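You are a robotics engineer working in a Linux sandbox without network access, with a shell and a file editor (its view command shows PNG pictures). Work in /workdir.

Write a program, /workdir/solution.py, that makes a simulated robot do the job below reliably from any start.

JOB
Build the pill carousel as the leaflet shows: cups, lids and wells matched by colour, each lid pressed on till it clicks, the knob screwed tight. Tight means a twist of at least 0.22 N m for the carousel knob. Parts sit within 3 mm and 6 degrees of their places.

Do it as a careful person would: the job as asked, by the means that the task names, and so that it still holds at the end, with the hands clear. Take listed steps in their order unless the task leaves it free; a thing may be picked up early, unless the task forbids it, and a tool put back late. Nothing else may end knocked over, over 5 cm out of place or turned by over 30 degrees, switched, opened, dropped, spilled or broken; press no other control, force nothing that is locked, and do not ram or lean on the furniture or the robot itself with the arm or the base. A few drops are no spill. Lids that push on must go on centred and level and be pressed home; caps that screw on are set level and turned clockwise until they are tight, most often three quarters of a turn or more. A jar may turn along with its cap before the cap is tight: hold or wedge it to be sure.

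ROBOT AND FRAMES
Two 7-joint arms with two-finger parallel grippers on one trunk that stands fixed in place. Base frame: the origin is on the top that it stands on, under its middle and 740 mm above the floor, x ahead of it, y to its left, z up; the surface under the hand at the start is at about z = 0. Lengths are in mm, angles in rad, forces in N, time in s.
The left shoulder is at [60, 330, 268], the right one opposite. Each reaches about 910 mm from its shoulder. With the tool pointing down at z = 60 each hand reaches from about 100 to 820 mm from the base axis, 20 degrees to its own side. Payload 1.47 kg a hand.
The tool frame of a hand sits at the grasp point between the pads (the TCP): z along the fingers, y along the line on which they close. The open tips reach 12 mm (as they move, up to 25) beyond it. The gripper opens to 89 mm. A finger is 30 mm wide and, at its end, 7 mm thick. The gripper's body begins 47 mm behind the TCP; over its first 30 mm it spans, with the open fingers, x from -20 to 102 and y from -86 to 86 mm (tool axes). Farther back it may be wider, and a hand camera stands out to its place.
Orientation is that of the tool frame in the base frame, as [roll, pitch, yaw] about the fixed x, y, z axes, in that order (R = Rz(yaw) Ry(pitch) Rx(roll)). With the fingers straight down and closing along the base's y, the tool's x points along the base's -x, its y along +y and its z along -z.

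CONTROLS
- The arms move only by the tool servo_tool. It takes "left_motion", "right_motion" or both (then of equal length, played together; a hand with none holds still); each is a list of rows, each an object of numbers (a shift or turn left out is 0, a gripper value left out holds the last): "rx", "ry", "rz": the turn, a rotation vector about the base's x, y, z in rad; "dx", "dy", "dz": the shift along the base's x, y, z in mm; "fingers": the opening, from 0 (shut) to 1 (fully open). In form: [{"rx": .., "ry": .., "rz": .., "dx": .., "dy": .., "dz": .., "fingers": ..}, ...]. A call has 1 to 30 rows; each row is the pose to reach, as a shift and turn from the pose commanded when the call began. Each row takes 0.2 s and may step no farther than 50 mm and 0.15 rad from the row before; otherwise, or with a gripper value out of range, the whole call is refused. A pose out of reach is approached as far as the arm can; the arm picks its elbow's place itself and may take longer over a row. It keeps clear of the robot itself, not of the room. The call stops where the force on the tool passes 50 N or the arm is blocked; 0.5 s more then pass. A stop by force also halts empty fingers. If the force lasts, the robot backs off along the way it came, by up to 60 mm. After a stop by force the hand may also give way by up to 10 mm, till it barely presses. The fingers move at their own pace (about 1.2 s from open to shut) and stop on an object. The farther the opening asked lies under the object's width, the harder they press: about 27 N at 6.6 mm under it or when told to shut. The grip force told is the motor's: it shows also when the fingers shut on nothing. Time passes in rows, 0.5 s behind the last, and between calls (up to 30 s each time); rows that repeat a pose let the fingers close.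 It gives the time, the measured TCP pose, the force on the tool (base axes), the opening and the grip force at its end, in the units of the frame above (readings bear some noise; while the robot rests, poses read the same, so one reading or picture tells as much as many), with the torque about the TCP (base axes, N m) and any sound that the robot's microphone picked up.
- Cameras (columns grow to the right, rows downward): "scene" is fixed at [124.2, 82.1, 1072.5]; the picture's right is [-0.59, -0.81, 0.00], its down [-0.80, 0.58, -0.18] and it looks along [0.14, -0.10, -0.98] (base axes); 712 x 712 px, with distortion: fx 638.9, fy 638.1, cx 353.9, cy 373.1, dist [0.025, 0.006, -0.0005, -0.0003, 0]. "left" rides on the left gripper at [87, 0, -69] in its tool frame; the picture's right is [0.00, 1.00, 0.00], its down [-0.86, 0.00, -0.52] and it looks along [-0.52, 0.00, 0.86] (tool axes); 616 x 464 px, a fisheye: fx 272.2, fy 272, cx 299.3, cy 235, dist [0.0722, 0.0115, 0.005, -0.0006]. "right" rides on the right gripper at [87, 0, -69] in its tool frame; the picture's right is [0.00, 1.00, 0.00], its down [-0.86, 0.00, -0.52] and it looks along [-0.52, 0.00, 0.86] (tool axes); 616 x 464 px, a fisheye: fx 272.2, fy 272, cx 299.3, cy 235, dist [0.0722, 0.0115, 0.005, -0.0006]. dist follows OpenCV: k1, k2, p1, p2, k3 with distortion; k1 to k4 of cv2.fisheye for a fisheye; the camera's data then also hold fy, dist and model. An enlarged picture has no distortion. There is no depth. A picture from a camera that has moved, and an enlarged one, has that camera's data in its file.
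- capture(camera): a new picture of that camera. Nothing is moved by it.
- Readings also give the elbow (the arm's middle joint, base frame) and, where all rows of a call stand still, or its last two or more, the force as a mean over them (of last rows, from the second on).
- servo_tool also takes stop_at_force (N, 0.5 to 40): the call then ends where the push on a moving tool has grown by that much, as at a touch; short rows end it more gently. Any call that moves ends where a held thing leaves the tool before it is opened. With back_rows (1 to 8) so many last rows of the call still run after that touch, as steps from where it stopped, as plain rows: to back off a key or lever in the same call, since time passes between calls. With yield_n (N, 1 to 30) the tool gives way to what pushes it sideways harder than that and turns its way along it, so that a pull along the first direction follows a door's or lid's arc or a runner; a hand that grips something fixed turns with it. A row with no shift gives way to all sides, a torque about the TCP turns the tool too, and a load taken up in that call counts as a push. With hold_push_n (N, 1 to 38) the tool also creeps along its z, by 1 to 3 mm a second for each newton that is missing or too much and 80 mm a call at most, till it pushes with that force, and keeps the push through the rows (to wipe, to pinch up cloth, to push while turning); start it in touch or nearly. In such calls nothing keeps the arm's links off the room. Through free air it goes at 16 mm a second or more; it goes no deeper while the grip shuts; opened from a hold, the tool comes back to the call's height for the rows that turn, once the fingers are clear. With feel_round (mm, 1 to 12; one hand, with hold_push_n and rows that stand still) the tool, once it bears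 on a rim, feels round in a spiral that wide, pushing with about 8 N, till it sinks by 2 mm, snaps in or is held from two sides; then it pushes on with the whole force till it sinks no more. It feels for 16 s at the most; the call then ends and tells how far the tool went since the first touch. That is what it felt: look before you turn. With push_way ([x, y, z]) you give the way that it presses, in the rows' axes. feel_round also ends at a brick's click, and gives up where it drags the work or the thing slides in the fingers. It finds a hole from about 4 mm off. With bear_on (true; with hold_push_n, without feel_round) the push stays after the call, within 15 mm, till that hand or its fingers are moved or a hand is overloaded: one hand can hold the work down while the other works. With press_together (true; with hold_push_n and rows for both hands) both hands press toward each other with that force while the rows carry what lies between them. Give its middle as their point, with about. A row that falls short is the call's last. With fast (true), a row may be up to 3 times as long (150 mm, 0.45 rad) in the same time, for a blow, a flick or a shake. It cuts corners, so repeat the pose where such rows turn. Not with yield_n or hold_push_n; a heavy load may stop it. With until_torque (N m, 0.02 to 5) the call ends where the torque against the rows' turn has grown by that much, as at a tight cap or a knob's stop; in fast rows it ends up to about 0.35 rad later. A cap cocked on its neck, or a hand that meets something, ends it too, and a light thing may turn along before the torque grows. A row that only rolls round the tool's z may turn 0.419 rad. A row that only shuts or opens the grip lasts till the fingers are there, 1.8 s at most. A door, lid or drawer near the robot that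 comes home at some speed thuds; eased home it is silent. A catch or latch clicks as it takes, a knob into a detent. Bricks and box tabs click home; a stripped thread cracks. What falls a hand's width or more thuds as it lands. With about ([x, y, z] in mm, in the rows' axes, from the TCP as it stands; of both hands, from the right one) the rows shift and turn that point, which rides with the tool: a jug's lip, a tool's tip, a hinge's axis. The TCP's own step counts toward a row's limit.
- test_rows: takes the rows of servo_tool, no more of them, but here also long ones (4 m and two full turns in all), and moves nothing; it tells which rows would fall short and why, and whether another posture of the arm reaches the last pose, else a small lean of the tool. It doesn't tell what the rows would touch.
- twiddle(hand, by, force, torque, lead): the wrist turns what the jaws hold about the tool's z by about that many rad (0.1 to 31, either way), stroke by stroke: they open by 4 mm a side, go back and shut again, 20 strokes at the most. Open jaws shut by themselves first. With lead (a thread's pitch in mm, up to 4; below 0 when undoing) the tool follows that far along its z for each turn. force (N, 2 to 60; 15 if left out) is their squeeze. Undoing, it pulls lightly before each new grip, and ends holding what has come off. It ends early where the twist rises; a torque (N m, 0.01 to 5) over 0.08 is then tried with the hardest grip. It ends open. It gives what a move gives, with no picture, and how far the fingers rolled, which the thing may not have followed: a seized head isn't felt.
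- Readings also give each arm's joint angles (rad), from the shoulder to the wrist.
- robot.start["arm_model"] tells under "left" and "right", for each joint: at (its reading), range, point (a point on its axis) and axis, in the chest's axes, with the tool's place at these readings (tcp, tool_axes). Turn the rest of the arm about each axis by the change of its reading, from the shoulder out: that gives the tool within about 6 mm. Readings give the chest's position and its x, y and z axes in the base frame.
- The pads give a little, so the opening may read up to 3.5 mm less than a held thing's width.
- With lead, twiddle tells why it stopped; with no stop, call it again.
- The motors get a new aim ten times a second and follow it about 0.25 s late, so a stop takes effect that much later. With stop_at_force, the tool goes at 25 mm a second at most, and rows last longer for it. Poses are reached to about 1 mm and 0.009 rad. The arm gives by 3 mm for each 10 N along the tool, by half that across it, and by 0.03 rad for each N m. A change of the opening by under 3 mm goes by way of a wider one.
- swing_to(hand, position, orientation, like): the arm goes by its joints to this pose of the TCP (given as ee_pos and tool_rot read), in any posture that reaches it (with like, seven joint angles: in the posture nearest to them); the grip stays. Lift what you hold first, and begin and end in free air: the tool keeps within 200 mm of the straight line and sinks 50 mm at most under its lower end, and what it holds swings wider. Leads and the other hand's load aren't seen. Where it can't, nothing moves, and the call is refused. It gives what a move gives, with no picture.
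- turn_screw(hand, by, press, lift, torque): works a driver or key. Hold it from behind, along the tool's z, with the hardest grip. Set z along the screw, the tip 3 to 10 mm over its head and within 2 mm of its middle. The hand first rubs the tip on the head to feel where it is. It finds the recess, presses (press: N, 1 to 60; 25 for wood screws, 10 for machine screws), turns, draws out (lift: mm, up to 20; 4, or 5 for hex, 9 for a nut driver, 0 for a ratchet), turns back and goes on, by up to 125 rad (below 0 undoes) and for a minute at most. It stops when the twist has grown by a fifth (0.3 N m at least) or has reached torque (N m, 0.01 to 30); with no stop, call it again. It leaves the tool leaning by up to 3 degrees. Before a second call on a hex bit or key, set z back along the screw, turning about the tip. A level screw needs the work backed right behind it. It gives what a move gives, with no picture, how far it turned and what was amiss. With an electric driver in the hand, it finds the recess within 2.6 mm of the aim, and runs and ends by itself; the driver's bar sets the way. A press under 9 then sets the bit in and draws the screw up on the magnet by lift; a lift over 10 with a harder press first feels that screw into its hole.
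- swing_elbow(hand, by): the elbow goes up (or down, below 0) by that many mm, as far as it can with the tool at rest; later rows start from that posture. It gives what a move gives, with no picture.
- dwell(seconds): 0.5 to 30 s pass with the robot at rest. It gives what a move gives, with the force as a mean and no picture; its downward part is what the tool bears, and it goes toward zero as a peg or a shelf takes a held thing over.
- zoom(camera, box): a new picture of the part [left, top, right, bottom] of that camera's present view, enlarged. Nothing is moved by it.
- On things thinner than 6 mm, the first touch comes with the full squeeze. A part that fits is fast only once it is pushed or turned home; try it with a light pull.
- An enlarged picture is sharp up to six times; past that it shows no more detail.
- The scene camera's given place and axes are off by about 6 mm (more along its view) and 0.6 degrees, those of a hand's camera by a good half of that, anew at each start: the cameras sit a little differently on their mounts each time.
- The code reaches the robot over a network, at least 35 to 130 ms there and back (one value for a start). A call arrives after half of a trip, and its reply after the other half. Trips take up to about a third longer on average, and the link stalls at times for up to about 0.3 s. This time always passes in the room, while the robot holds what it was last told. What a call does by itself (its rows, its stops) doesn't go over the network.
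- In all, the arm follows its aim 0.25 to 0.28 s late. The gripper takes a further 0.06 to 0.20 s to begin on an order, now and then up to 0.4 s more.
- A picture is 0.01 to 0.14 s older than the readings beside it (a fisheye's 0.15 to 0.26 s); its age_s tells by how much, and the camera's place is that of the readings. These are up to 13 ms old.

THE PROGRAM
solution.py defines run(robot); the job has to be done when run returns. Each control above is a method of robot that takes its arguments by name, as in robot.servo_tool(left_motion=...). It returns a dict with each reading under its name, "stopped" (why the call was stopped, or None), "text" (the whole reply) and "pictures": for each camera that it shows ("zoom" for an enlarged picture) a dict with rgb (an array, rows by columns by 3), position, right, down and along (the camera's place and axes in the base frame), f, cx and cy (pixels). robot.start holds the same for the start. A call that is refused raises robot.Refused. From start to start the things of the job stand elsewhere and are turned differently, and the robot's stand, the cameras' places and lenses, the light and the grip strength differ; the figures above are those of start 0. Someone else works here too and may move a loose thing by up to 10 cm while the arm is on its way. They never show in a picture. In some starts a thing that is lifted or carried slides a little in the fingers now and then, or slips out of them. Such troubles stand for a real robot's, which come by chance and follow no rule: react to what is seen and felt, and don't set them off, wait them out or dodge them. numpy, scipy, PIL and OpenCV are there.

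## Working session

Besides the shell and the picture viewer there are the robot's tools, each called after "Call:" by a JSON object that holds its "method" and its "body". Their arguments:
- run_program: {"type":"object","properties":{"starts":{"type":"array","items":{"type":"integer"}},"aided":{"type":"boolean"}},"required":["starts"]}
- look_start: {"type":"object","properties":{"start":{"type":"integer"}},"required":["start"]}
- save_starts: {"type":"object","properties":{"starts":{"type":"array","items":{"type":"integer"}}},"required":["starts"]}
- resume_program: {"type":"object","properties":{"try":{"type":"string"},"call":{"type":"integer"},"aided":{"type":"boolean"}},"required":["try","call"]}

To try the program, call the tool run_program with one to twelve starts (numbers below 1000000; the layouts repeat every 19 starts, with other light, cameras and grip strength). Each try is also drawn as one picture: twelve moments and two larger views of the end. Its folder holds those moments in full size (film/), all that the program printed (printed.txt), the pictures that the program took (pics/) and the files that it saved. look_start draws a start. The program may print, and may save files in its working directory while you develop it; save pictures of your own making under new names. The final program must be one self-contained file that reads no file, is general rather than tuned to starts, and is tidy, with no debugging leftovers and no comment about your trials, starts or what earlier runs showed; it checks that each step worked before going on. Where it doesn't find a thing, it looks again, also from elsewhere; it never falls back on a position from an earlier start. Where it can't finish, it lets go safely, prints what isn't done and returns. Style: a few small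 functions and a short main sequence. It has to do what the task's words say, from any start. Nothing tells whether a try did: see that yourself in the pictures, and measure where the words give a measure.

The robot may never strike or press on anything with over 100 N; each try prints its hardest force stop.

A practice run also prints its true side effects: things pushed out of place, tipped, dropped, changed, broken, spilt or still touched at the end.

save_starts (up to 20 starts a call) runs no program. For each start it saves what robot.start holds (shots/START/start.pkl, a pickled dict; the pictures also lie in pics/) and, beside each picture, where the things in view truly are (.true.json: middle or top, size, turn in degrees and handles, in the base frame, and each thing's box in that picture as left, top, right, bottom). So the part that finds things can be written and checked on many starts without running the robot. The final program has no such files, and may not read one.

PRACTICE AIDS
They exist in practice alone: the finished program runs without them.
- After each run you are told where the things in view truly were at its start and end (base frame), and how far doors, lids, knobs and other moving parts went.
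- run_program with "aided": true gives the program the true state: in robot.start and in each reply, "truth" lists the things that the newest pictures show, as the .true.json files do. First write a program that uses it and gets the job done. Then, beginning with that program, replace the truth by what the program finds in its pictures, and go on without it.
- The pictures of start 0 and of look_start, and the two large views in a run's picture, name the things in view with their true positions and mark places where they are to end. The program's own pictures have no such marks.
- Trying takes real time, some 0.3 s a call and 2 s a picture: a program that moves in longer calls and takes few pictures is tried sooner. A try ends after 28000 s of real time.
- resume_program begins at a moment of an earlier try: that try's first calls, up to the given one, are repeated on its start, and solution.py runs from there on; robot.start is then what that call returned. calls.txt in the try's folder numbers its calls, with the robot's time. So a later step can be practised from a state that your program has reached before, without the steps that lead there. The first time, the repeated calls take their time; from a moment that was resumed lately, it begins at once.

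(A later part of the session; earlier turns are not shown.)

```bash
cd /workdir; cat src/i_fall.py; cat src/m_main.py
```

```text
# ---------------------------------------------------------------- a part that has fallen or was moved

NEUTRALS = {'grey': (-9, 0.3), 'white': (-0.6, 9), 'black': (-9, -0.3)}   # their range of brightness against the table


def body(kind):
    """Radius and height of the cylinder that makes a part's silhouette."""
    return (COVER_RADIUS, 4.5) if kind is COVER else (kind.radius, kind.height)


def half_height(radius, height, lean):
    """How high the middle of a leaning cylinder is over its lowest point."""
    return radius * abs(np.sin(lean)) + height / 2 * abs(np.cos(lean))


def lean_pose(middle, height, lean, toward):
    """The pose of a part with this middle, its top leaning toward a bearing."""
    axis = np.sin(lean) * heading(toward) + np.cos(lean) * UP
    return np.r_[middle - height / 2 * axis, toward, lean * heading(toward + np.pi / 2)[:2]]


def contour(view, middle, axis, radius, height):
    """Points round the silhouettes that cylinders, given as rows of middles and axes, have in a view."""
    half, side = np.linspace(0, np.pi, 14), np.linspace(1, -1, 6)[1:-1]
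    angle, level = np.r_[half, [np.pi] * 4, half + np.pi, [0] * 4], np.r_[[1] * 14, side, [-1] * 14, -side]
    axis = axis * np.sign(((view.eye - middle) * axis).sum(1, keepdims=True))
    across = np.cross(axis, middle - view.eye)
    across /= np.linalg.norm(across, axis=1, keepdims=True) + 1e-9
    weights = np.c_[radius * np.cos(angle), radius * np.sin(angle), level * height / 2]
    return middle[:, None] + weights @ np.stack([across, np.cross(across, axis), axis], 1)


def likeness(job, view, part):
    """For each pixel: 1 where it looks like the part and no known thing explains that, -1 on bare table."""
    table, seen = view.table() > 0, (tint(view.rgb) - view.hand.white)[..., None, :]
    palette = np.array([SHADES[colour][:2] for colour in COLOURS] + [view.hand.table_tint - view.hand.white])
    strength = ((seen * palette).sum(-1) / (palette ** 2).sum(-1)).clip(0.7, 1.2)
    nearest = np.linalg.norm(seen - strength[..., None] * palette, axis=-1).argmin(-1)
    own, alike = nearest == COLOURS.index('grey' if part.colour in NEUTRALS else part.colour), [part.colour]
    other = np.where(table, -1, -0.3)
    if part.colour in NEUTRALS:
        light = np.log((view.rgb.mean(-1) + 1) / view.table_light())
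        other[light < -0.4] = 0   # their shaded sides take on the table's tint
        own &= (light > NEUTRALS[part.colour][0]) & (light < NEUTRALS[part.colour][1])
        if part.kind is KNOB:
            own, table = own | (light < -1.3), table & (light > -1.3)
        alike = [] if part.kind is KNOB else NEUTRALS
    result = np.where(own & ~table, 1, other) * view.unhidden
    for x, y, radius, top in (c for thing in job.room.things if thing is not part for c in thing.cylinders(alike)):
        if radius != BASE_RADIUS or part.colour == 'white':
            pixels = view.pixels(contour(view, np.array([[x, y, top / 2]]), UP[None], radius + 2, top + 2))
            explained = cv2.fillPoly(np.uint8(0 * table), pixels.clip(-1e4, 1e4).astype(np.int32), 1) > 0
            result[explained & (result > -1)] = 0
    return result.astype(np.float32)


def likely_places(job, views, part):
    """Points at which these whole pictures show a patch of the part's look and size, best first."""
    points, (radius, height) = job.table_grid()[::2, ::2], body(part.kind)
    size = np.sqrt(radius * max(radius, height / 2)) / 4   # in steps of the grid
    allowed = np.ones(points.shape[:2], bool)
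    for x, y, r, _ in [*job.room.core(), *FIXTURES]:
        allowed &= np.hypot(points[..., 0] - x, points[..., 1] - y) > r + 10
    images, places = [likeness(job, view, part) for view in views], []
    for level in 12, 40, 70:
        total, weights = 0, 0.3
        for view, image in zip(views, images):
            patch = view.sample(points + level * UP, image.clip(0))
            inner, outer = blurred(patch, size / 2), blurred(patch, 2 * size)
            seen = blurred(view.sample(points + level * UP, np.float32(image != 0)), size / 2)
            weight = seen * (300 / np.linalg.norm(points - view.eye, axis=-1).clip(300)) ** 3
            total, weights = total + weight * (inner - outer) / (seen + 0.1), weights + weight
        over_base = np.linalg.norm(points - job.base.pose[:3], axis=-1) < BASE_RADIUS + radius
        places += peaks(total / weights * (allowed & (over_base | (level < 20))), points + level * UP, 0.12)
    print('  places', [(round(float(s), 2), p) for s, p in sorted(places, key=lambda place: -place[0])[:4]])  #DBG
    return [point for _, point in sorted(places, key=lambda place: -place[0])]


def views_round(job, place, radius):
    """Yields enlarged pictures of a place, each from another side."""
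    taken, over = [], place * (1, 1, 0.5) + (HOVER + 10) * UP
    for hand in sorted(job.hands, key=lambda hand: np.linalg.norm(place - hand.shoulder) + 150 * hand.resting):
        for yaw in hand.yaw + np.radians([0, 120, -120, 150, -150, 90, -90, 180, 60, -60, 30, -30]):
            stations = [over - back * heading(yaw) for back in (60, 10, 120, -50, 180)]
            if all(abs(wrap(yaw - other)) > 1.4 for other in taken) and any(hand.visit(at, yaw) for at in stations):
                taken.append(yaw)
                yield hand.look(place, radius)


def edge_images(view):
    """A close view's edges, as two layers each: sharp, and with a wide halo that leads a search to them."""
    edge = edge_field(cv2.resize(view.rgb, None, fx=0.25, fy=0.25, interpolation=cv2.INTER_AREA))
    sharp = np.float32(np.dstack([edge.real, edge.imag]))
    return [cv2.resize(image, view.rgb.shape[1::-1]) * view.unhidden[..., None]
            for image in (sharp, 2 * blurred(sharp, 3))]


def edge_support(view, edges, loops):
    """For each closed row of points: how much of it lies along these edges (up to 1)."""
    step = (view.pixels(np.roll(loops, 1, 1)) - view.pixels(np.roll(loops, -1, 1))) @ (1, -1j) + 1e-9
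    return ((view.sample(loops, edges) @ (1, 1j) * step.conj() ** 2).real / abs(step)).sum(1) / abs(step).sum(1)


def hollow_evidence(views, kind, pose):
    """Above 0 if the views show an opening, and so uneven light, in the end that this pose has on top; below if not."""
    disc, top, evidence = grid((-21, -21), (21, 21), 1), placed(kind.height * UP, pose), 0
    disc = disc[np.linalg.norm(disc, axis=-1) < kind.radius - 2] + kind.height * UP
    for view in views:
        light = np.log(view.sample(placed(disc, pose)[None])[0].mean(-1) + 4)
        uneven = np.std(light - disc @ np.linalg.lstsq(disc, light, rcond=None)[0])
        facing = (view.eye - top) @ (top - pose[:3]) / kind.height / np.linalg.norm(view.eye - top)
        evidence += max(facing - 0.1, 0) * (min(uneven, 0.2) - 0.09)
    print('     hollow %.3f' % evidence)  #DBG
    return evidence


def silhouette_evidence(images, kind, values):
    """For columns of x, y, lift, lean and its bearing: the likeness inside and round the silhouettes, and their
    support by sharp and by wide edges."""
    (x, y, lift, lean, toward), (radius, height), rows = values, body(kind), []
    middle = np.stack([x, y, lift + half_height(radius, height, lean)], -1)
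    axis = np.sin(lean)[:, None] * heading(toward) + np.cos(lean)[:, None] * UP
    for view, colour, *edges in images:
        loop, inner, core, outer = (contour(view, middle, axis, k * radius + more, k * height + 2 * more)
                                    for k, more in ((1, 0), (1, -2), (0.5, 0), (1, 4)))
        rows.append([view.sample(np.hstack([inner, core[:, ::2]]), colour).mean(1),
                     view.sample(outer, colour).clip(0).mean(1), *(edge_support(view, image, loop) for image in edges)])
    return np.mean(rows, axis=0)


def fit_silhouette(job, views, part, place):
    """The part's pose in these close views of a place, standing, lying or anyhow; None if it is not there."""
    kind, (radius, height) = part.kind, body(part.kind)
    images = [(view, blurred(likeness(job, view, part), 4), *edge_images(view)) for view in views]

    def best(*attitude):
        bounds = [(place[k] - 30 - radius / 3, place[k] + 30 + radius / 3) for k in (0, 1)] + list(attitude)
        return differential_evolution(
            lambda values: -np.dot((0.7, -0.4, 1, 1), silhouette_evidence(images, kind, values)), bounds, seed=0,
            strategy='rand1bin', maxiter=150, popsize=30, tol=0.003, polish=False, vectorized=True, updating='deferred')

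    fits = [(1, best((0, 0), (0, 0), (0, 0))), (0.93, best((0, 70), (0, 0.7 if kind is COVER else np.pi / 2), (-4, 4)))]
    if kind is not COVER:
        fits.append((1, best((0, 0), (np.pi / 2, np.pi / 2), (-2, 2))))
    x, y, lift, lean, toward = values = min(fits, key=lambda fit: fit[0] * fit[1].fun)[1].x
    inside, beside, support, _ = silhouette_evidence(images, kind, values[:, None])[:, 0]
    print('  silhouette', part, len(views), values, np.array([-fit.fun for _, fit in fits]), 'inside %.2f beside %.2f support %.2f' % (inside, beside, support))  #DBG
    if support + (inside - beside) / 2 < 0.7 or inside < -0.05:
        return None
    middle = np.array([x, y, lift + half_height(radius, height, lean)])
    pose, flipped = lean_pose(middle, height, lean, toward), lean_pose(middle, height, np.pi - lean, np.pi + toward)
    if kind.hollow * (hollow_evidence(views, kind, pose) - hollow_evidence(views, kind, flipped)) < 0:
        pose = flipped
    return pose if pose[4:].any() or part.colour_error(views, pose[:3]) < 1 else None


def inspect(job, part, place):
    """Looks at a place from all round; gives the part's pose there, or None."""
    views = list(islice(views_round(job, place, 40 + body(part.kind)[0]), 3))
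    job.log += [dict(dump(view, 'inspect', part, place), things=things_now(job)) for view in views]  #DBG
    pose = fit_silhouette(job, views, part, place) if len(views) > 1 else None
    if pose is None or any(np.hypot(x - pose[0], y - pose[1]) < 10 for x, y, *_ in job.room.core()):
        return None
    return pose


def on_its_seat(job, part):
    """The pose of a part that has dropped onto its seat; None if it is not there."""
    seated = replace(part, pose=job.base.seat(part) + np.r_[part.kind.thread * UP, 0, 0, 0])
    view = next(views_round(job, seated.pose[:3], 60), None)
    return view and seated.locate(view)


def search(job, part):
    """Looks for a part from where the hands are, on its seat, and then from elsewhere; gives its pose."""
    views, tried = [hand.look() for hand in job.hands if not hand.resting], []
    if (pose := on_its_seat(job, part)) is not None:
        print('  on its seat', part, pose)  #DBG
        return pose
    further = (look(hand) for look in (look_round, look_elsewhere) for hand in job.hands)
    for more in chain([[]] if views else [], further):
        views += more
        job.log += [dict(dump(view, 'search', part), things=things_now(job)) for view in views if not hasattr(view, 'logged') and not setattr(view, 'logged', 1)]  #DBG
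        for place in likely_places(job, views, part)[:4]:
            if all(np.linalg.norm((place - other)[:2]) > 25 for other in tried):
                tried.append(place)
                if (pose := inspect(job, part, place)) is not None:
                    return pose
    raise Trouble(f'{part} is not to be found')


def pinch(job, kind, line, stances):
    """A place for a part's middle, in the tool's axes, at which the pads cover enough of a line through it; or None.

    In each stance, a tilt of the tool and a lean of the part, the finger tips stay over the part's lowest point."""
    x, z = np.mgrid[-30:31:2, 0:40:1].reshape(2, -1)
    along = np.linspace(-line, line, int(2 * np.linalg.norm(line)))
    covered = ((abs(x + along[:, :1]) < 13) & (abs(z + along[:, 2:] - 10) < 13)).sum(0).clip(0, 22)
    for tilt, lean in stances:
        under_middle = x * np.sin(tilt) + 15 * abs(np.sin(tilt)) + (FINGER_TIP - z) * np.cos(tilt)
        covered *= half_height(kind.radius, kind.height, lean) - under_middle > 2 + 5 * (kind is COVER)
    merit = covered - 0.05 * np.hypot(x, z - 15) + job.random.uniform(0, 99 * job.leeway, len(x))
    best = (merit * (covered > 6)).argmax()
    return np.array([x[best], 0, z[best]]) if covered[best] > 6 else None


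def holds(part, new_lean):
    """The ways to hold a part for a new lean: the tool's yaw, its turn, the part's yaw, the line held, the width."""
    kind, axis = part.kind, placed(UP, part.pose) - part.pose[:3]
    for yaw in part.pose[3] + YAWS[::3]:
        sideways, ahead = axis @ heading(yaw + np.pi / 2), np.arctan2(axis @ heading(yaw), axis[2])
        if abs(sideways) < 0.15:   # across the part
            for new in {new_lean, -new_lean}:
                yield yaw, wrap(new - ahead), np.pi * (new < 0), axis * kind.height / 2, 2 * kind.radius
        elif abs(sideways) > 0.99 and new_lean == np.pi / 2:   # from end to end
            yield yaw, 0, np.sign(sideways) * np.pi / 2, heading(yaw) * kind.radius / 3, kind.height


def grips(job, part, new_lean):
    """The best grips with which a part can be given a new lean, each as hand, posture above, position and grip."""
    kind, lean, plans = part.kind, np.linalg.norm(part.pose[4:]), []
    middle, tilts = placed(kind.height / 2 * UP, part.pose), np.arange(-0.7, 1.15, 0.1)
    for hand, (yaw, turn, own_yaw, line, width), tilt in product(job.hands, holds(part, new_lean), tilts):
        axes, new_tilt = pointing_down(yaw, tilt), tilt + turn
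        stances = (tilt, lean), (new_tilt, new_lean)
        offset = pinch(job, kind, line @ axes, stances) if -0.75 < new_tilt < 1.15 else None
        if offset is not None and (way := way_down(hand, part, middle - axes @ offset, axes, width)):
            foot = offset - half_height(kind.radius, kind.height, new_lean) * pointing_down(0, new_tilt)[2]
            cost = way[0] + 4 * (tilt ** 2 + new_tilt ** 2)
            plans.append((cost, hand, way[1], middle - axes @ offset, Grip(foot, own_yaw, new_tilt, width)))
    return [plan[1:] for plan in sorted(plans, key=lambda plan: plan[0])[:8]]


def plan_righting(job, part, spots):
    """A grip, spot and yaws for setting a part down a quarter turn nearer to upright, or so nearly that it settles."""
    tipping = np.arctan2(part.kind.radius, part.kind.height / 2)
    lean, slack = (0, tipping / 2) if np.linalg.norm(part.pose[4:]) < 2.2 else (np.pi / 2, (np.pi / 2 - tipping) / 2)
    return next(((*plan, spot, YAWS) for new_lean in (lean, lean + slack) for plan in grips(job, part, new_lean)
                 for spot in spots if postures_over(plan[0], part, plan[3], spot)), None)


def plan_shift(job, part, spots):
    """A grip, spot and yaw for laying a part down as it is, but where it can be righted."""
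    lean = np.pi / 2 if np.linalg.norm(part.pose[4:]) < 2.2 else np.pi
    middle, plans = half_height(part.kind.radius, part.kind.height, lean) * UP, grips(job, part, lean)
    for spot, yaw in product(spots, job.random.permutation(YAWS[::4])):
        plan = next((plan for plan in plans if postures_over(plan[0], part, plan[3], spot, [yaw])), None)
        laid = replace(part, pose=lean_pose(spot[:3] + middle, part.kind.height, lean, yaw))
        if plan and plan_righting(job, laid, spots):
            return *plan, spot, [yaw]
    return None


def turn_over(job, part):
    """Brings a fallen part nearer to upright; where no hand can do that, it is first laid where one can."""
    spots = [spot for spot in free_spots(job, part) if np.linalg.norm(spot[:2] - part.pose[:2]) > 50][:40:10]
    plan = find_room(job, part, lambda: plan_righting(job, part, spots) or plan_shift(job, part, spots))
    hand, above, position, grip, spot, yaws = plan
    print('  turn', part, hand.name, part.pose, grip, 'shift' if len(yaws) == 1 else '', spot[:2])  #DBG
    hand.travel(above)
    hand.move(gap=grip.width + OPENING, pause=2)
    pick_up(hand, part, position, grip)
    set_down(hand, [spot, *spots], yaws)


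def recover(job, part):
    """Finds a part that is not where it was, and stands it upright if it has fallen over."""
    for _ in range(5):
        seen = None if part.pose is None else inspect(job, part, part.pose[:3] + 15 * UP)
        part.fallen, part.pose = True, None
        part.pose = search(job, part) if seen is None else seen
        if not part.pose[4:].any():
            part.fallen = False
            return
        turn_over(job, part)
    raise Trouble(f'{part} does not stand upright')


# ---------------------------------------------------------------- the whole job

GIVE_UP = 10   # failures with one part


def attempt(job, part):
    """Brings a part to its seat, by way of a free spot if one grip does not do."""
    if part.pose is None or part.fallen:
        recover(job, part)
    hand, goal = take(job, part, detour=True)
    if goal[2] == 0:
        set_down(hand, [goal])
        hand, _ = take(job, part, detour=False)
    insert(job, hand)
    if part.kind is KNOB:
        screw_tight(job, hand)
    job.base.fitted.append(part)
    let_go(hand)
    if part.kind in (CUP, SLEEVE, COVER):
        check_seated(job, hand, part)


def fit(job, part):
    """Makes attempts at a part, each from other postures than those that failed, till it is in its place."""
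    for hand in job.hands:
        hand.failed = []
    for job.failures in range(GIVE_UP):
        try:
            empty_hands(job)
            if job.failures in (3, 6):
                review_parts(job, part)
            attempt(job, part)
        except Trouble as trouble:
            print(f'An attempt at {part} failed, as {trouble}.')
            for hand in job.hands:
                hand.failed.append(hand.goal)
        if part in job.base.fitted:
            return
    raise Trouble(f'{part} could not be fitted')


def stand_clear(job):
    """Lets go of everything and draws both hands back."""
    for step in [lambda: empty_hands(job)] * 2 + [hand.retire for hand in job.hands] * 2:
        with suppress(Trouble):
            step()


def run(robot):
    job = Job(robot)
    try:
        survey(job)
        for part in job.parts:
            fit(job, part)
    except Trouble as trouble:
        print(f'Stopped, as {trouble}. Not fitted:', ', '.join(map(str, job.loose)))
    finally:
        stand_clear(job)
```

```bash
cd /workdir; cat src/a_head.py src/d_parts.py src/e_room.py src/g_job.py
```

```text
"""Builds the pill carousel with two arms and their hand cameras. Lengths in mm, angles in rad."""
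from contextlib import suppress
from dataclasses import dataclass, replace
from functools import cached_property
from itertools import chain, islice, product

import cv2
import numpy as np
from scipy.ndimage import map_coordinates, maximum_filter, uniform_filter1d
from scipy.optimize import differential_evolution, least_squares
from scipy.spatial.transform import Rotation
import pickle, time  #DBG
np.set_printoptions(precision=2, suppress=True, linewidth=200)  #DBG

UP = np.array([0.0, 0.0, 1.0])


class Trouble(Exception):
    """A step did not work."""


class Refusal(Trouble):
    """The robot did not take a call, and nothing moved."""


def turn_z(angle):
    c, s = np.cos(angle), np.sin(angle)
    return np.array([[c, -s, 0], [s, c, 0], [0, 0, 1]])


def turn_y(angle):
    c, s = np.cos(angle), np.sin(angle)
    return np.array([[c, 0, s], [0, 1, 0], [-s, 0, c]])


def wrap(angle):
    return (angle + np.pi) % (2 * np.pi) - np.pi


def heading(angle):
    return np.stack([np.cos(angle), np.sin(angle), np.zeros_like(angle)], -1)


def bearing(vector):
    return np.arctan2(vector[1], vector[0])


def pointing_down(yaw, tilt=0.0):
    """The tool's axes with the fingers down; it looks along yaw, and a positive tilt lifts the camera."""
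    return turn_z(yaw) @ turn_y(np.pi + tilt)


# ---------------------------------------------------------------- the parts

SHADES = {   # tint, and brightness against the table; the colours in the wells' order, clockwise
    'red': (1.3, 0.1, -0.2), 'orange': (0.65, 1.15, 0.05), 'yellow': (0.15, 1.55, 0.25), 'green': (-1.0, 0.7, -0.3),
    'blue': (-0.6, -0.65, -0.1), 'purple': (0.55, -0.8, -0.15), 'pink': (0.45, -0.2, 0.4), 'grey': (0, -0.03, -0.1),
    'white': (0, 0, 0.7), 'black': (-0.03, -0.07, -1.0)}
COLOURS = list(SHADES)[:8]
BASE_RADIUS, WELL_CIRCLE, DISC_TOP, POST_TOP, PITCH = 105.7, 68, 12, 100, 1.25
COVER_RADIUS = 92


@dataclass(frozen=True)
class Kind:
    name: str
    radius: float   # of its top, where it is gripped
    height: float
    tips: float     # how far over its underside the finger tips stay
    entry: float    # height of its underside where it meets what it goes into or onto
    seat: float     # the same in its place
    edges: tuple    # height, radius and clean side of the circles that outline it
    hollow: int     # the end that is open: 1 the top, -1 the underside, 0 both
    thread: float = 0   # the last part of its way, which it is screwed


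CUP = Kind('cup', 17, 42, 21, 28, 14, ((41.4, 16.85, FAR), (42.1, 14.1, NEAR), (1.4, 16.8, NEAR)), 1)
LID = Kind('lid', 20.3, 13, 2.3, 56, 46, ((12.4, 20.25, BOTH), (1, 20.1, NEAR)), -1)
SLEEVE = Kind('sleeve', 12, 52, 30, POST_TOP, 14, ((52, 12, BOTH), (0, 12, NEAR)), 0)
COVER = Kind('cover', 16, 25, 7, POST_TOP, 66, ((25, 16, BOTH),), 0)
KNOB = Kind('knob', 16.7, 21, 6, POST_TOP, 91, ((21, 16.7, FAR), (0, 16.7, NEAR)), -1, thread=7.4)


def shade(view, centre, radius):
    """Tint and brightness of a level ring in a view, against the table round it."""
    around = heading(np.arange(24) * np.pi / 12)[None]
    ring = view.sample(centre + radius * around)[0]
    ring = ring[ring.min(1).argsort()[:8]]   # the third with the least glare
    table = view.sample(centre * (1, 1, 0) + (radius + 28) * around)[0]
    brightness = np.log((np.median(ring.mean(1)) + 1) / (np.median(table.mean(1)) + 1))
    return np.r_[np.median(tint(ring), axis=0) - view.hand.white, brightness]


@dataclass(eq=False)
class Part:
    kind: Kind
    colour: str
    pose: np.ndarray = None   # of the middle of its underside; the cover's yaw points at its notch
    fallen: bool = False      # it may not be upright

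    def __str__(self):
        return f'the {self.colour} {self.kind.name}'

    def outline(self, *more):
        return outline([(0, 0, *edge) for edge in (*self.kind.edges, *more)])

    def cylinders(self, colours=SHADES):
        if self.pose is None or self.colour not in colours:
            return []
        x, y, z = self.pose[:3]
        return [(x, y, self.kind.radius, z + self.kind.height)] + [(x, y, COVER_RADIUS, z + 4)] * (self.kind is COVER)

    def colour_error(self, views, foot):
        """How far the look of a top over this foot is from this part's."""
        centre, radius = foot + self.kind.height * UP, self.kind.radius - (1.5 if self.kind is CUP else 4)
        shades = [shade(view, centre, radius) for view in views
                  if view.sample(centre[None, None], view.unhidden) and np.linalg.norm(view.eye - centre) < 750]
        if not shades:
            return 9
        errors = {colour: np.linalg.norm((np.median(shades, axis=0) - SHADES[colour]) * (1, 1, 0.6))
                  for colour in (COLOURS if self.colour in COLOURS else [self.colour])}
        return 3 * errors[self.colour] - 2 * min(errors.values())

    @staticmethod
    def notch(view, pose):
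        """The yaw at which the cover's light rim shows best round the notch, and least across its mouth."""
        yaws = np.radians(np.arange(0, 360, 0.5))

        def rim(radii, across):
            points = pose[:3] + 2 * UP + np.multiply.outer(radii, heading(yaws))
            on, *beside = (np.log(view.sample(points + shift * heading(yaws + across)).min(-1) + 10)
                           for shift in (0, -2.5, 2.5))
            return np.clip(on - np.max(beside, axis=0), -0.1, 0.2) * view.sample(points, view.unhidden)

        sides, half = rim(np.linspace(46, 88, 15), np.pi / 2).mean(0), len(yaws) // 16
        bottom, mouth = (uniform_filter1d(rim(radii, 0).max(0), 2 * half - 10, mode='wrap')
                         for radii in (range(41, 46), range(89, 93)))
        return yaws[(np.roll(sides, half) + np.roll(sides, -half) + bottom - mouth).argmax()]

    def locate(self, view):
        """The part's exact pose in a close view; None if it is not there."""
        fits = [fit_outline(view, self.outline(), self.pose + np.r_[shift, 0, 0, 0, 0], [0, 1])
                for shift in ((0, 0), (4, 0), (-4, 0), (0, 4), (0, -4))]
        found, share = max(fits, key=lambda fit: fit[1])
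        self.note = (round(float(share), 2), round(float(self.colour_error([view], found[:3])), 2))  #DBG
        return found if share > 0.45 and self.colour_error([view], found[:3]) < 1 else None


def find_parts(views, wanted, taken, points):
    """Gives the wanted parts the points that suit their shape and colour best, outside of the taken cylinders."""
    offers = []
    for part in wanted:
        part.pose = None
    for kind in {part.kind for part in wanted}:
        evidence = ring_evidence(views, points, *((COVER_RADIUS, 2) if kind is COVER else (kind.radius, kind.height)))
        for (strength, foot), part in product(peaks(evidence, points, 0.3)[:40], wanted):
            if part.kind is kind:
                offers.append((strength - 0.5 * part.colour_error(views, foot), part, foot))
    for merit, part, foot in sorted(offers, key=lambda offer: -offer[0]):
        vacant = all(np.hypot(x - foot[0], y - foot[1]) > radius + 10 for x, y, radius, _ in taken)
        if merit > 0.1 and part.pose is None and vacant:
            part.pose = np.r_[foot, 0, 0, 0]
            taken = taken + part.cylinders()
            part.merit = merit  #DBG


class Base:
    """The carousel's base with the parts fitted to it; its own x axis points at the red well."""
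    DISC = (0, 0, DISC_TOP, BASE_RADIUS, FAR)

    def __init__(self):
        self.pose, self.fitted = np.zeros(6), []

    @staticmethod
    def spot(colour):
        """The well of a colour, or else the post, in the base's own axes."""
        return WELL_CIRCLE * heading(-COLOURS.index(colour) * np.pi / 4) if colour in COLOURS else np.zeros(3)

    def seat(self, part):
        """The pose in which a part belongs."""
        return np.r_[placed(self.spot(part.colour) + part.kind.seat * UP, self.pose), self.pose[3:]]

    def rim(self, colour):
        """The circles that show of a well or the post, or of what is on it; the first is the outer rim."""
        x, y, _ = self.spot(colour)
        for part in self.fitted[::-1]:
            if part.colour == colour:
                return [(x, y, z + part.kind.seat, radius, side) for z, radius, side in part.kind.edges if z > 5]
        return [(x, y, 27.5, 20.7, FAR), (x, y, 25.8, 17.55, NEAR)] if colour in COLOURS else []

    def outline(self):
        return outline([self.DISC] + [circle for colour in (*COLOURS, 'white') for circle in self.rim(colour)])

    def cylinders(self, colours=SHADES):
        own = [(*self.pose[:2], BASE_RADIUS, DISC_TOP), (*self.pose[:2], 5, POST_TOP)] if 'white' in colours else []
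        wells = [(*placed(self.spot(colour), self.pose)[:2], 20.7, 30) for colour in COLOURS if colour in colours]
        return own + wells + [c for part in self.fitted for c in replace(part, pose=self.seat(part)).cylinders(colours)]

    def colour_match(self, view, pose):
        """How well the rims' colours, for this pose, agree with what they should be (up to 1)."""
        around, circles = heading(np.arange(12) * np.pi / 6), [self.rim(colour)[0] for colour in COLOURS]
        rims = np.array([(x, y, z) + (radius - 1.5) * around for x, y, z, radius, _ in circles])
        seen, tints = tint(view.sample(placed(rims, pose))), np.array([SHADES[colour][:2] for colour in COLOURS])
        seen, tints = seen - seen.mean((0, 1)), (tints - tints.mean(0))[:, None].repeat(12, 1)
        return (seen * tints).sum() / (np.linalg.norm(seen) * np.linalg.norm(tints) + 1e-9)

    def guess(self, view, free):
        """A rough pose near the known one, by the disc's edge and the rims' colours."""
        points = grid(self.pose[:2] - 250, self.pose[:2] + 250, 2)
        middle = points.reshape(-1, 3)[ring_evidence([view], points, BASE_RADIUS, DISC_TOP).argmax()]
        pose, _ = fit_outline(view, outline([self.DISC]), np.r_[middle, 0, 0, 0], [k for k in free if k < 3], (5, 3))
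        turned = [np.r_[pose[:3], yaw, 0, 0] for yaw in np.radians(np.arange(-180, 180))]
        return max(turned, key=lambda pose: self.colour_match(view, pose))

    def locate(self, view, free=(0, 1, 3)):
        """The base's pose in a view: where it was, else nearby; None if it is not in sight."""
        pose, share = fit_outline(view, self.outline(), self.pose, list(free))
        if share < 0.7 or self.colour_match(view, pose) < 0.6:
            anew = fit_outline(view, self.outline(), self.guess(view, free), list(free), (2, 1.5, 1.2, 1.2))
            pose, share = max((pose, share), anew, key=lambda fit: fit[1] + self.colour_match(view, fit[0]))
        self.note = (round(float(share), 2), round(float(self.colour_match(view, pose)), 2))  #DBG
        return pose if share > 0.25 and self.colour_match(view, pose) > 0.45 else None


def calibrate(hand, views, base):
    """Fits the camera's mount, and the base's pose, so that these views of the base agree; tells whether they do."""
    mounts = [view.given_mount() for view in views]
    for view in views:   # the pictures' data agree with each other better than the tool's readings do
        view.place_by(np.mean(mounts, axis=0))
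    found = [(view, pose) for view in views if (pose := base.locate(view, free=(0, 1, 2, 3))) is not None]
    if len(found) < 3:
        return False

    def errors(values):
        hand.mount, base.pose[[0, 1, 3]] = values[:6], values[6:]
        misfits = [misfit(view, seen, base.pose) for view, seen in edges]
        return np.concatenate(misfits + [(values - given)[:6] * np.repeat([0.03, 20], 3)])

    given, values = (np.r_[hand.mount, pose[[0, 1, 3]]] for pose in (base.pose, found[0][1]))
    shape, sizes = base.outline(), [1, 1, 1, 0.004, 0.004, 0.004, 1, 1, 0.01]
    edges = [(view, find_edges(view, shape, pose, 1.2)) for view, pose in found]
    for spread, reach in (2, 2.5), (0.6, 2), (0.4, 1.5), (0.3, 1.2), (0.25, 1.2):
        values = least_squares(errors, values, loss='cauchy', f_scale=spread, x_scale=sizes).x
        errors(values)
        edges = [(view, find_edges(view, shape, base.pose, reach)) for view, _ in found]
    agreeing = [view for view, seen in edges if (abs(misfit(view, seen, base.pose)) < 0.4).sum() > 0.6 * seen[-1]]
    print('  mount', hand.name, (values - given)[:6] * np.repeat([1, 1000], 3), base.pose, np.array([(abs(misfit(view, seen, base.pose)) < 0.4).sum() / seen[-1] for view, seen in edges]))  #DBG
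    if len(agreeing) < 3:
        errors(given)
        return False
    disc = placed(30 * heading(np.arange(24.0))[None] + DISC_TOP * UP, base.pose)
    hand.white = np.median(tint(agreeing[0].sample(disc)[0]), axis=0)
    return True


# ---------------------------------------------------------------- the room

FIXTURES = [(60, 330, 66, 90), (60, -330, 66, 90), (10, 330, 66, 90), (10, -330, 66, 90),   # the arms' feet
            (0, 0, 58, 30), (10, 0, 45, 115), (55, 0, 40, 115), (-20, 0, 45, 1000), (-80, 0, 45, 1000)]   # the mast


class Room:
    """What a hand may not hit: the walls round the table, and upright cylinders (x, y, radius, top) on it."""
    STEP, LEVELS = 8, np.arange(0, 300, 20)

    def __init__(self, views, things):
        self.points = grid((-160, -1000), (1000, 1000), self.STEP)
        self.free = np.zeros((len(self.LEVELS), *self.points.shape[:2]), bool)
        self.things, self.clutter = things, None
        self.carve(views)
        _, labels, sizes, _ = cv2.connectedComponentsWithStats(self.free[0].astype(np.uint8))
        table = self.points[labels == 1 + sizes[1:, cv2.CC_STAT_AREA].argmax()]
        self.back, self.right = table[:, 0].max(), table[:, 1].min()
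        self.list_clutter()

    def carve(self, views):
        """Frees the space through which these views see bare table."""
        for view in views:
            table = view.table()
            self.free |= [view.sample(self.points + level * UP, table) > 0 for level in self.LEVELS]

    def list_clutter(self):
        """Turns what stands on the table, apart from the parts and the robot, into cylinders."""
        x, y = self.points[..., 0], self.points[..., 1]
        top = np.cumprod(~self.free, axis=0).sum(0) * 20.0 * (x < self.back - 16) * (y > self.right + 16)
        for px, py, radius, height in [c for thing in self.things for c in thing.cylinders()]:
            distance = np.hypot(x - px, y - py)
            top[(distance < radius + 10) | (distance < radius + height + 10) & (top < height + 30)] = 0
        from_arm = np.hypot(x - 60, abs(y) - 330)
        top[from_arm < 220] = top[from_arm < 220].clip(0, 120)
        top[(from_arm < 90) | (x < 100) & (abs(y) < 70)] = 0

        def broad(cells, size):
            return cv2.morphologyEx(cells.astype(np.uint8), cv2.MORPH_OPEN, np.ones(size), borderValue=0)

        leaflet = cv2.dilate(broad((top > 0) & (x > 400) & (y < 200), (7, 37)), np.ones((3, 9))) * (top > 0)
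        top[leaflet > 0] = (np.cumsum(leaflet, 0) * self.STEP * 2.3).clip(0, 300)[leaflet > 0]   # it leans back
        boxes = broad((top > 0) & (leaflet == 0) & (x > 150) & (from_arm > 220), (17, 17))
        top[cv2.dilate(boxes, np.ones((45, 7))) > 0] = 300   # a box may have a clear lid that stands open
        cells = np.dstack([x - self.STEP / 2, y - self.STEP / 2, 0 * x + self.STEP, cv2.dilate(top, np.ones((2, 2)))])
        self.clutter = cells[::2, ::2][cells[::2, ::2, 3] > 0]

    def core(self):
        """The middles of the clutter's cylinders: what is seen there is no part of the carousel."""
        return [(x, y, 0, top) for x, y, _, top in self.clutter]

    def clearance(self, balls, without=None):
        """The least distance from these balls to the walls and to the things on the table."""
        known = [c for thing in self.things if thing is not without for c in thing.cylinders()]
        things = np.vstack([self.clutter, FIXTURES + known])
        outside = np.maximum(balls[:, :2].min(0) - things[:, :2], things[:, :2] - balls[:, :2].max(0)).max(1)
        things = things[outside < things[:, 2] + balls[:, 3].max() + 40]
        beside = np.linalg.norm(balls[:, None, :2] - things[:, :2], axis=-1) - things[:, 2]
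        above = balls[:, 2:3] - things[:, 3]
        apart = np.hypot(beside.clip(0), above.clip(0)) + np.maximum(beside, above).clip(None, 0)
        walls = np.minimum(self.back - balls[:, 0], balls[:, 1] - self.right)
        return (np.minimum(apart.min(1, initial=np.inf), walls) - balls[:, 3]).min()


class Job:
    """The robot, its latest readings and what it knows of the table."""

    def __init__(self, robot):
        self.robot, self.reply, self.settled = robot, robot.start, True
        self.hands = [Hand(self, 'right'), Hand(self, 'left')]
        self.base, self.room = Base(), Room([hand.first_view for hand in self.hands], [])
        order = 'green yellow orange red grey pink purple blue'.split()
        self.parts = [Part(kind, colour) for kind in (CUP, LID) for colour in order]
        self.parts += [Part(SLEEVE, 'white'), Part(COVER, 'white'), Part(KNOB, 'black')]
        self.random = np.random.default_rng(0)
        self.failures = 0   # with the part that is being fitted
        self.leeway = 0     # how far the fingers may be planned into the map's margins
        self.log, self.moves, self.calls = [], [], 0  #DBG

    loose = property(lambda self: [part for part in self.parts if part not in self.base.fitted])

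    def call(self, control, **arguments):
        self.calls += 1  #DBG
        try:
            self.reply, self.settled = getattr(self.robot, control)(**arguments), control == 'dwell'
        except self.robot.Refused as refusal:
            raise Refusal(f'{control} was refused: {refusal}') from None
        for line in self.reply['text'].split('\n'):  #DBG
            if not line.startswith(('left_', 'right_', 'time', 'chest', 'left joints', 'right joints', 'hardest', 'stops so', 'head pan')) and 'grew' not in line and 'changed by as much' not in line and 'snap' not in line: print('   >', self.reply['time'], control, line[:200])  #DBG
        return self.reply

    def settle(self):
        if not self.settled:
            self.call('dwell', seconds=0.5)

    def table_grid(self):
        return grid((-130, self.room.right), (self.room.back, self.base.pose[1] + 620), 2)
```

```bash
cd /workdir; cat src/f_hand.py src/k_knob.py; cat final.sh build.sh ed.py
```

```text
# ---------------------------------------------------------------- moving

HOVER = 175   # height of the TCP on its way: what it carries clears the post and the clutter
ROOMY = 12    # more clearance than this is of no further use


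@dataclass
class Grip:
    """How a part is held, for setting it down."""
    foot: np.ndarray   # the point under its middle on which it comes to stand, in the tool's axes
    yaw: float         # its yaw against the tool's
    tilt: float        # of the tool
    width: float       # between the pads


class Hand:
    """One arm with its gripper and camera."""

    def __init__(self, job, name):
        self.job, self.name, self.side = job, name, 1 if name == 'right' else -1
        self.shoulder = np.array([60.0, -330 * self.side, 268])
        self.limits = np.array(job.robot.start['arm_model'][name]['range'])
        self.first_view = View(self, job.robot.start['pictures'][name])
        self.mount = self.first_view.given_mount()
        work_area = grid((150, -450), (500, 300), 10)
        seen = self.first_view.sample(work_area, self.first_view.unhidden) > 0
        self.table_tint = np.median(tint(self.first_view.sample(work_area)[seen]), axis=0)
        self.white = np.zeros(2)
        self.held, self.grip = None, None   # the part in the hand, and how it is held
        self.rest = self.joints             # the posture in which this arm waits while the other works
        self.goal, self.failed = self.joints, []   # the posture to which it last set out, and those of failed attempts
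        self.commanded = self.position, self.axes

    def reading(self, what):
        return np.array(self.job.reply[f'{self.name}_{what}'], float)

    position = property(lambda self: self.reading('ee_pos'))
    axes = property(lambda self: Rotation.from_euler('xyz', self.reading('tool_rot')).as_matrix())
    joints = property(lambda self: self.reading('joint angles'))
    gap = property(lambda self: float(self.reading('finger_gap')))
    yaw = property(lambda self: bearing(-self.axes[:, 0]))
    resting = property(lambda self: abs(self.joints - self.rest).max() < 0.1)
    other = property(lambda self: next(hand for hand in self.job.hands if hand is not self))

    def limited(self, q):
        return q.clip(self.limits[:, 0] + 0.1, self.limits[:, 1] - 0.1)

    def around(self, angle, reach, height):
        """The point at this bearing and reach from the arm's foot."""
        return self.shoulder * (1, 1, 0) + reach * heading(angle) + height * UP

    def balls(self, q, gap=None):
        """The arm and the gripper in a posture."""
        axes, position = joint_frames(self, q)[-1]
        return np.vstack([arm_balls(self, q), gripper_balls(position, axes, self.gap if gap is None else gap)])

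    def load_balls(self, q):
        """What the hand holds, in a posture."""
        axes, position = joint_frames(self, q)[-1]
        foot, radius = position + axes @ self.grip.foot, self.held.kind.radius
        rim = [np.r_[foot + (COVER_RADIUS - 5) * heading(angle), 8] for angle in np.arange(0, 6.2, 0.25)]
        return np.array([np.r_[foot + radius * UP / 2, radius]] + rim * (self.held.kind is COVER))

    def clearance(self, q, gap=None, without=None):
        """How far the arm in this posture keeps from the room, from itself and from the other arm."""
        balls, others = self.balls(q, gap), self.other.balls(self.other.rest)
        from_columns = ball_distance(balls[33:], np.r_[balls[:3], others[:3]]) - 22   # the robot's own margin
        balls[:33, 3] += 8
        balls[balls[:, 3] < 10, 3] -= self.job.leeway
        body = balls[6:][balls[6:, 3] > 10]
        return min(ROOMY, self.job.room.clearance(balls[6:], without), (body[:, 2] - body[:, 3]).min() - 3,
                   ball_distance(balls[27:], balls[:12]) + 2, ball_distance(balls[18:27], balls[:9]) + 4,
                   ball_distance(balls, others) - 5, from_columns + self.job.leeway)

    def carrying_clearance(self, q):
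        return min(self.clearance(q), self.job.room.clearance(self.load_balls(q)) if self.held else ROOMY)

    def drawn_in(self, q, reach, height):
        """The posture with the hand at this reach and height, and the bearing and roll of another; or None."""
        angle = bearing(joint_frames(self, q)[-1][1] - self.shoulder)
        via = posture(self, self.around(angle, reach, height), pointing_down(angle + np.pi))
        return None if via is None else np.r_[via[:6], q[6]]

    def detours(self, goal):
        """Lists of postures to go by on the way to a goal: none, with the hand drawn in, and at random."""
        start, random = self.joints, self.job.random
        yield []
        for reach, height in TUCKED, (430, 270), (300, 260):
            out, middle, back = (self.drawn_in(q, reach, height) for q in (start, (start + goal) / 2, goal))
            yield from (vias for vias in ([out], [back], [middle], [out, back]) if all(q is not None for q in vias))
        for spread in np.linspace(0, 0.5, 300):
            yield [self.limited(random.normal(start + random.random(7) * (goal - start), spread))]

    def clear_ways(self, goal):
        """The clear ways to a posture, each as a list of postures."""
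        start, lowest = self.joints, min(self.position[2], HOVER) - 35
        enough = min(self.carrying_clearance(start), self.carrying_clearance(goal), 9) - 4

        def spare(q):
            return min(joint_frames(self, q)[-1][1][2] - lowest, self.carrying_clearance(q) - enough)

        def clear(way):
            legs = [np.linspace(a, b, 2 + int(abs(b - a).max() / 0.06)) for a, b in zip([start, *way], way)]
            return all(spare(q) > 0 for q in self.job.random.permutation(np.vstack(legs)))

        def lack(change, via):
            legs = [np.linspace(0, 0.95, 14)[:, None] ** 2 * (end - via - change) for end in (start, goal)]
            return [min(spare(q) - 3, 0) for q in via + change + np.vstack(legs)]

        def squeezes():
            for share in 1, 0, 0.95, 0.05, 0.5:
                via = self.job.random.normal(start + share * (goal - start), 0.05)
                yield [self.limited(via + least_squares(lack, np.zeros(7), x_scale=0.1, max_nfev=12, args=[via]).x)]

        return filter(clear, ([*vias, goal] for vias in chain(self.detours(goal), squeezes())))

    def swing(self, q, halvings=1):
        """Swings straight to a posture, in halves if the robot refuses the whole; tells whether it did."""
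        axes, position = joint_frames(self, q)[-1]
        try:
            self.job.call('swing_to', hand=self.name, position=position.tolist(), like=q.tolist(),
                          orientation=Rotation.from_matrix(axes).as_euler('xyz').tolist())
        except Refusal:
            print('  refused', self.name, halvings, self.joints, q, position, self.held)  #DBG
            return halvings > 0 and all(self.swing(via, halvings - 1) for via in ((self.joints + q) / 2, q))
        print('  DIVERTED', q, self.joints) if abs(self.joints - q).max() > 0.5 else 0  #DBG
        arrived = np.linalg.norm(self.position - position) < 10 and not self.job.reply['stopped']
        self.commanded = (position, axes) if arrived else (self.position, self.axes)
        self.check_held()
        if not arrived and halvings and 'left the tool' in str(self.job.reply['stopped']):
            return self.swing(q, 0)   # it was stopped by the late word of a loss that is known already
        if not arrived:
            raise Trouble(f'the {self.name} arm stopped on its way')
        return True

    def arrives(self, goal):
        """Goes to a posture if there is a clear way that the robot takes; tells whether it did."""
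        self.other.retire()
        for passed_over in range(2):
            way = next(islice(self.clear_ways(goal), passed_over, None), None)
            if way is None:
                break
            if all(self.swing(q) for q in way):
                return True
        return False

    def travel(self, *goals):
        """Goes to the first of these postures at which it can arrive."""
        for self.goal in goals:
            if self.arrives(self.goal):
                return
        raise Trouble(f'the {self.name} arm has no clear way')

    def check_held(self):
        part = self.held
        if part and not -4 < self.gap - self.grip.width < 2:
            self.held = None
            raise Trouble(f'{part} is not in the fingers')

    def visit(self, position, yaw):
        """Goes to a pose with the fingers down, if it is clear; tells whether it did."""
        q = posture(self, position, pointing_down(yaw))
        return q is not None and self.clearance(q) > 5 and self.arrives(q)

    def choose_rest(self):
        """Waits from now on with the hand drawn in, as far to its own side as the walls allow."""
        for angle in -self.side * np.arange(0.7, -0.5, -0.1):
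            q = posture(self, self.around(angle, *TUCKED), pointing_down(angle + np.pi))
            if q is not None and self.job.room.clearance(self.balls(q)[6:]) > 20 and self.arrives(q):
                break
        self.rest = self.joints

    def retire(self):
        if not self.resting:
            self.travel(self.rest)
            self.rest = self.joints

    def move(self, position=None, axes=None, gap=None, step=40, pause=0, **options):
        """Moves the TCP in a straight line, in rows of this step, and sets the opening; gives the reply."""
        goal = [old if new is None else new.copy() for old, new in zip(self.commanded, (position, axes))]
        shift, turn = goal[0] - self.commanded[0], Rotation.from_matrix(goal[1] @ self.commanded[1].T).as_rotvec()
        count = int(np.clip(max(np.linalg.norm(shift) / step, np.linalg.norm(turn) / 0.12) + 1, 1, 30 - pause))
        rows = [dict(zip(('dx', 'dy', 'dz', 'rx', 'ry', 'rz'), (np.r_[shift, turn] * min(k / count, 1)).tolist()))
                for k in range(1, count + pause + 1)]
        if gap is not None:
            rows = [dict(row, fingers=min(gap / 89, 1)) for row in rows]
        before = self.commanded[0], self.joints  #DBG
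        reply = self.job.call('servo_tool', **{f'{self.name}_motion': rows}, **options)
        self.job.moves.append((self.name, reply['time'], shift, turn, len(rows), options, *before, self.position, self.joints, bool(reply['stopped']), self.reading('wrist_force')))  #DBG
        short = reply['stopped'] or 'hold_push_n' in options or 'out of reach' in reply['text']
        self.commanded = (self.position, self.axes) if short else goal
        self.check_held()
        return reply

    def lift(self):
        self.move(np.r_[self.commanded[0][:2], max(HOVER, self.position[2])], step=20)

    def look(self, centre=None, radius=None):
        """A whole picture, or an enlarged one of a ball of this radius."""
        self.job.settle()
        self.job.calls += 1  #DBG
        if centre is None:
            return View(self, self.job.robot.capture(camera=self.name)['pictures'][self.name])
        lens = self.first_view.lens
        wide = View(self, lens)
        middle, half = wide.pixels(centre), 1.1 * lens['f'] * radius / np.linalg.norm(centre - wide.eye)
        size = lens['rgb'].shape[1::-1]
        box = np.r_[np.clip(middle - half, 0, np.subtract(size, 60)), np.clip(middle + half, 60, size)]
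        return View(self, self.job.robot.zoom(camera=self.name, box=box.astype(int).tolist())['pictures']['zoom'])


# ---------------------------------------------------------------- the knob

def hold_base(job, hand):
    """Presses the base's rim onto the table with the shut finger tips, between two wells; gives the way back."""
    plans = []
    for index, swivel, tilt in product(range(8), np.linspace(-1.4, 1.4, 15), (-0.65, -0.55, -0.8)):
        outward = heading(job.base.pose[3] + (index + 0.5) * np.pi / 4)
        axes = pointing_down(bearing(-outward), tilt)
        touch = job.base.pose[:3] + 100 * outward + DISC_TOP * UP - axes @ (15, 0, FINGER_TIP)
        high = posture(hand, touch - 140 * axes[:, 2], axes, swivel)
        if high is not None and (way := straight_way(hand, high, touch)):
            room = min(hand.clearance(q, 0, job.base) for q in way)
            cost = 3 * abs(swivel) + 30 * abs(tilt + 0.65) + abs(way[-1][4]) + abs(way[-1][5] - 0.6) - room
            plans += [(cost, high)] * int(room > 4)
    hand.move(gap=0)
    hand.travel(*[high for _, high in sorted(plans, key=lambda plan: plan[0])][:8])
    away, along = hand.commanded[0], hand.commanded[1][:, 2]
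    hand.move(away + 60 * along, step=20)
    for goal, must_touch in (away + 136 * along, False), (away + 136 * along - 8 * UP, True):
        if bool(hand.move(goal, step=4, stop_at_force=5)['stopped']) != must_touch:
            hand.move(away, step=20)
            raise Trouble(f'the {hand.name} hand does not find the rim of the base')
    hand.move(pause=8, hold_push_n=15, push_way=[0, 0, -1], bear_on=True)
    print('  holding', len(plans), np.arcsin(hand.axes[2, 0]), hand.position - (away + 140 * along), hand.reading('wrist_force'))  #DBG
    return away


def twiddle(hand, angle, torque):
    """Screws the knob by up to this angle; gives how far the fingers rolled and whether the torque was reached."""
    rolled, way = 0, np.sign(angle)
    for _ in range(8):
        by = way * min(abs(angle) - rolled, 31)
        reply = hand.job.call('twiddle', hand=hand.name, by=by, force=20, torque=torque, lead=way * PITCH)
        hand.commanded = hand.position, hand.axes
        rolled += abs(reply['fingers rolled'])
        if reply['stopped'] or rolled > abs(angle) - 0.3:
            break
    return rolled, 'torque asked' in str(reply['stopped'])


def screw_tight(job, hand):
    """Turns the knob down the post till it is tight, while the other hand keeps the base from turning."""
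    knob, turns = hand.held, 2 * np.pi * KNOB.thread / PITCH
    rest, hand.rest, away = hand.rest, hand.joints, None   # this hand stays while the other comes and goes
    try:
        with suppress(Trouble):
            away = hold_base(job, hand.other)
        hand.held = None
        rolled, reached = twiddle(hand, 1.35 * turns, 0.3)
        print('  rolled', rolled, reached, away is not None, hand.position)  #DBG
        if not reached or rolled < 0.7 * turns:
            twiddle(hand, -rolled - 6, 1)
            hand.move(gap=0)
            hand.held = knob
            raise Trouble(f'{knob} does not run down its thread')
        twiddle(hand, 0.5, 0.42)
    finally:
        hand.rest = hand.joints
        if away is not None:
            hand.other.move(away, step=20)
        with suppress(Trouble):
            hand.other.retire()
        hand.rest = rest


cat src/[a-y]_*.py | grep -v '#DBG$' | python -c "
import sys; print(sys.stdin.read().rstrip())" > solution.py
python -c "import ast;ast.parse(open('solution.py').read());print('ok')"; wc solution.py
cat /workdir/src/[a-z]_*.py > /workdir/solution.py
def sub(f,a,b,n=1):
    f='/workdir/src/'+f
    s=open(f).read(); assert s.count(a)>=1,(f,a); open(f,'w').write(s.replace(a,b) if n==0 else s.replace(a,b,n))
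def between(f,a,b,new):
    f='/workdir/src/'+f
    s=open(f).read(); i=s.index(a); j=len(s) if b is None else s.index(b,i+1); open(f,'w').write(s[:i]+new+s[j:])
```

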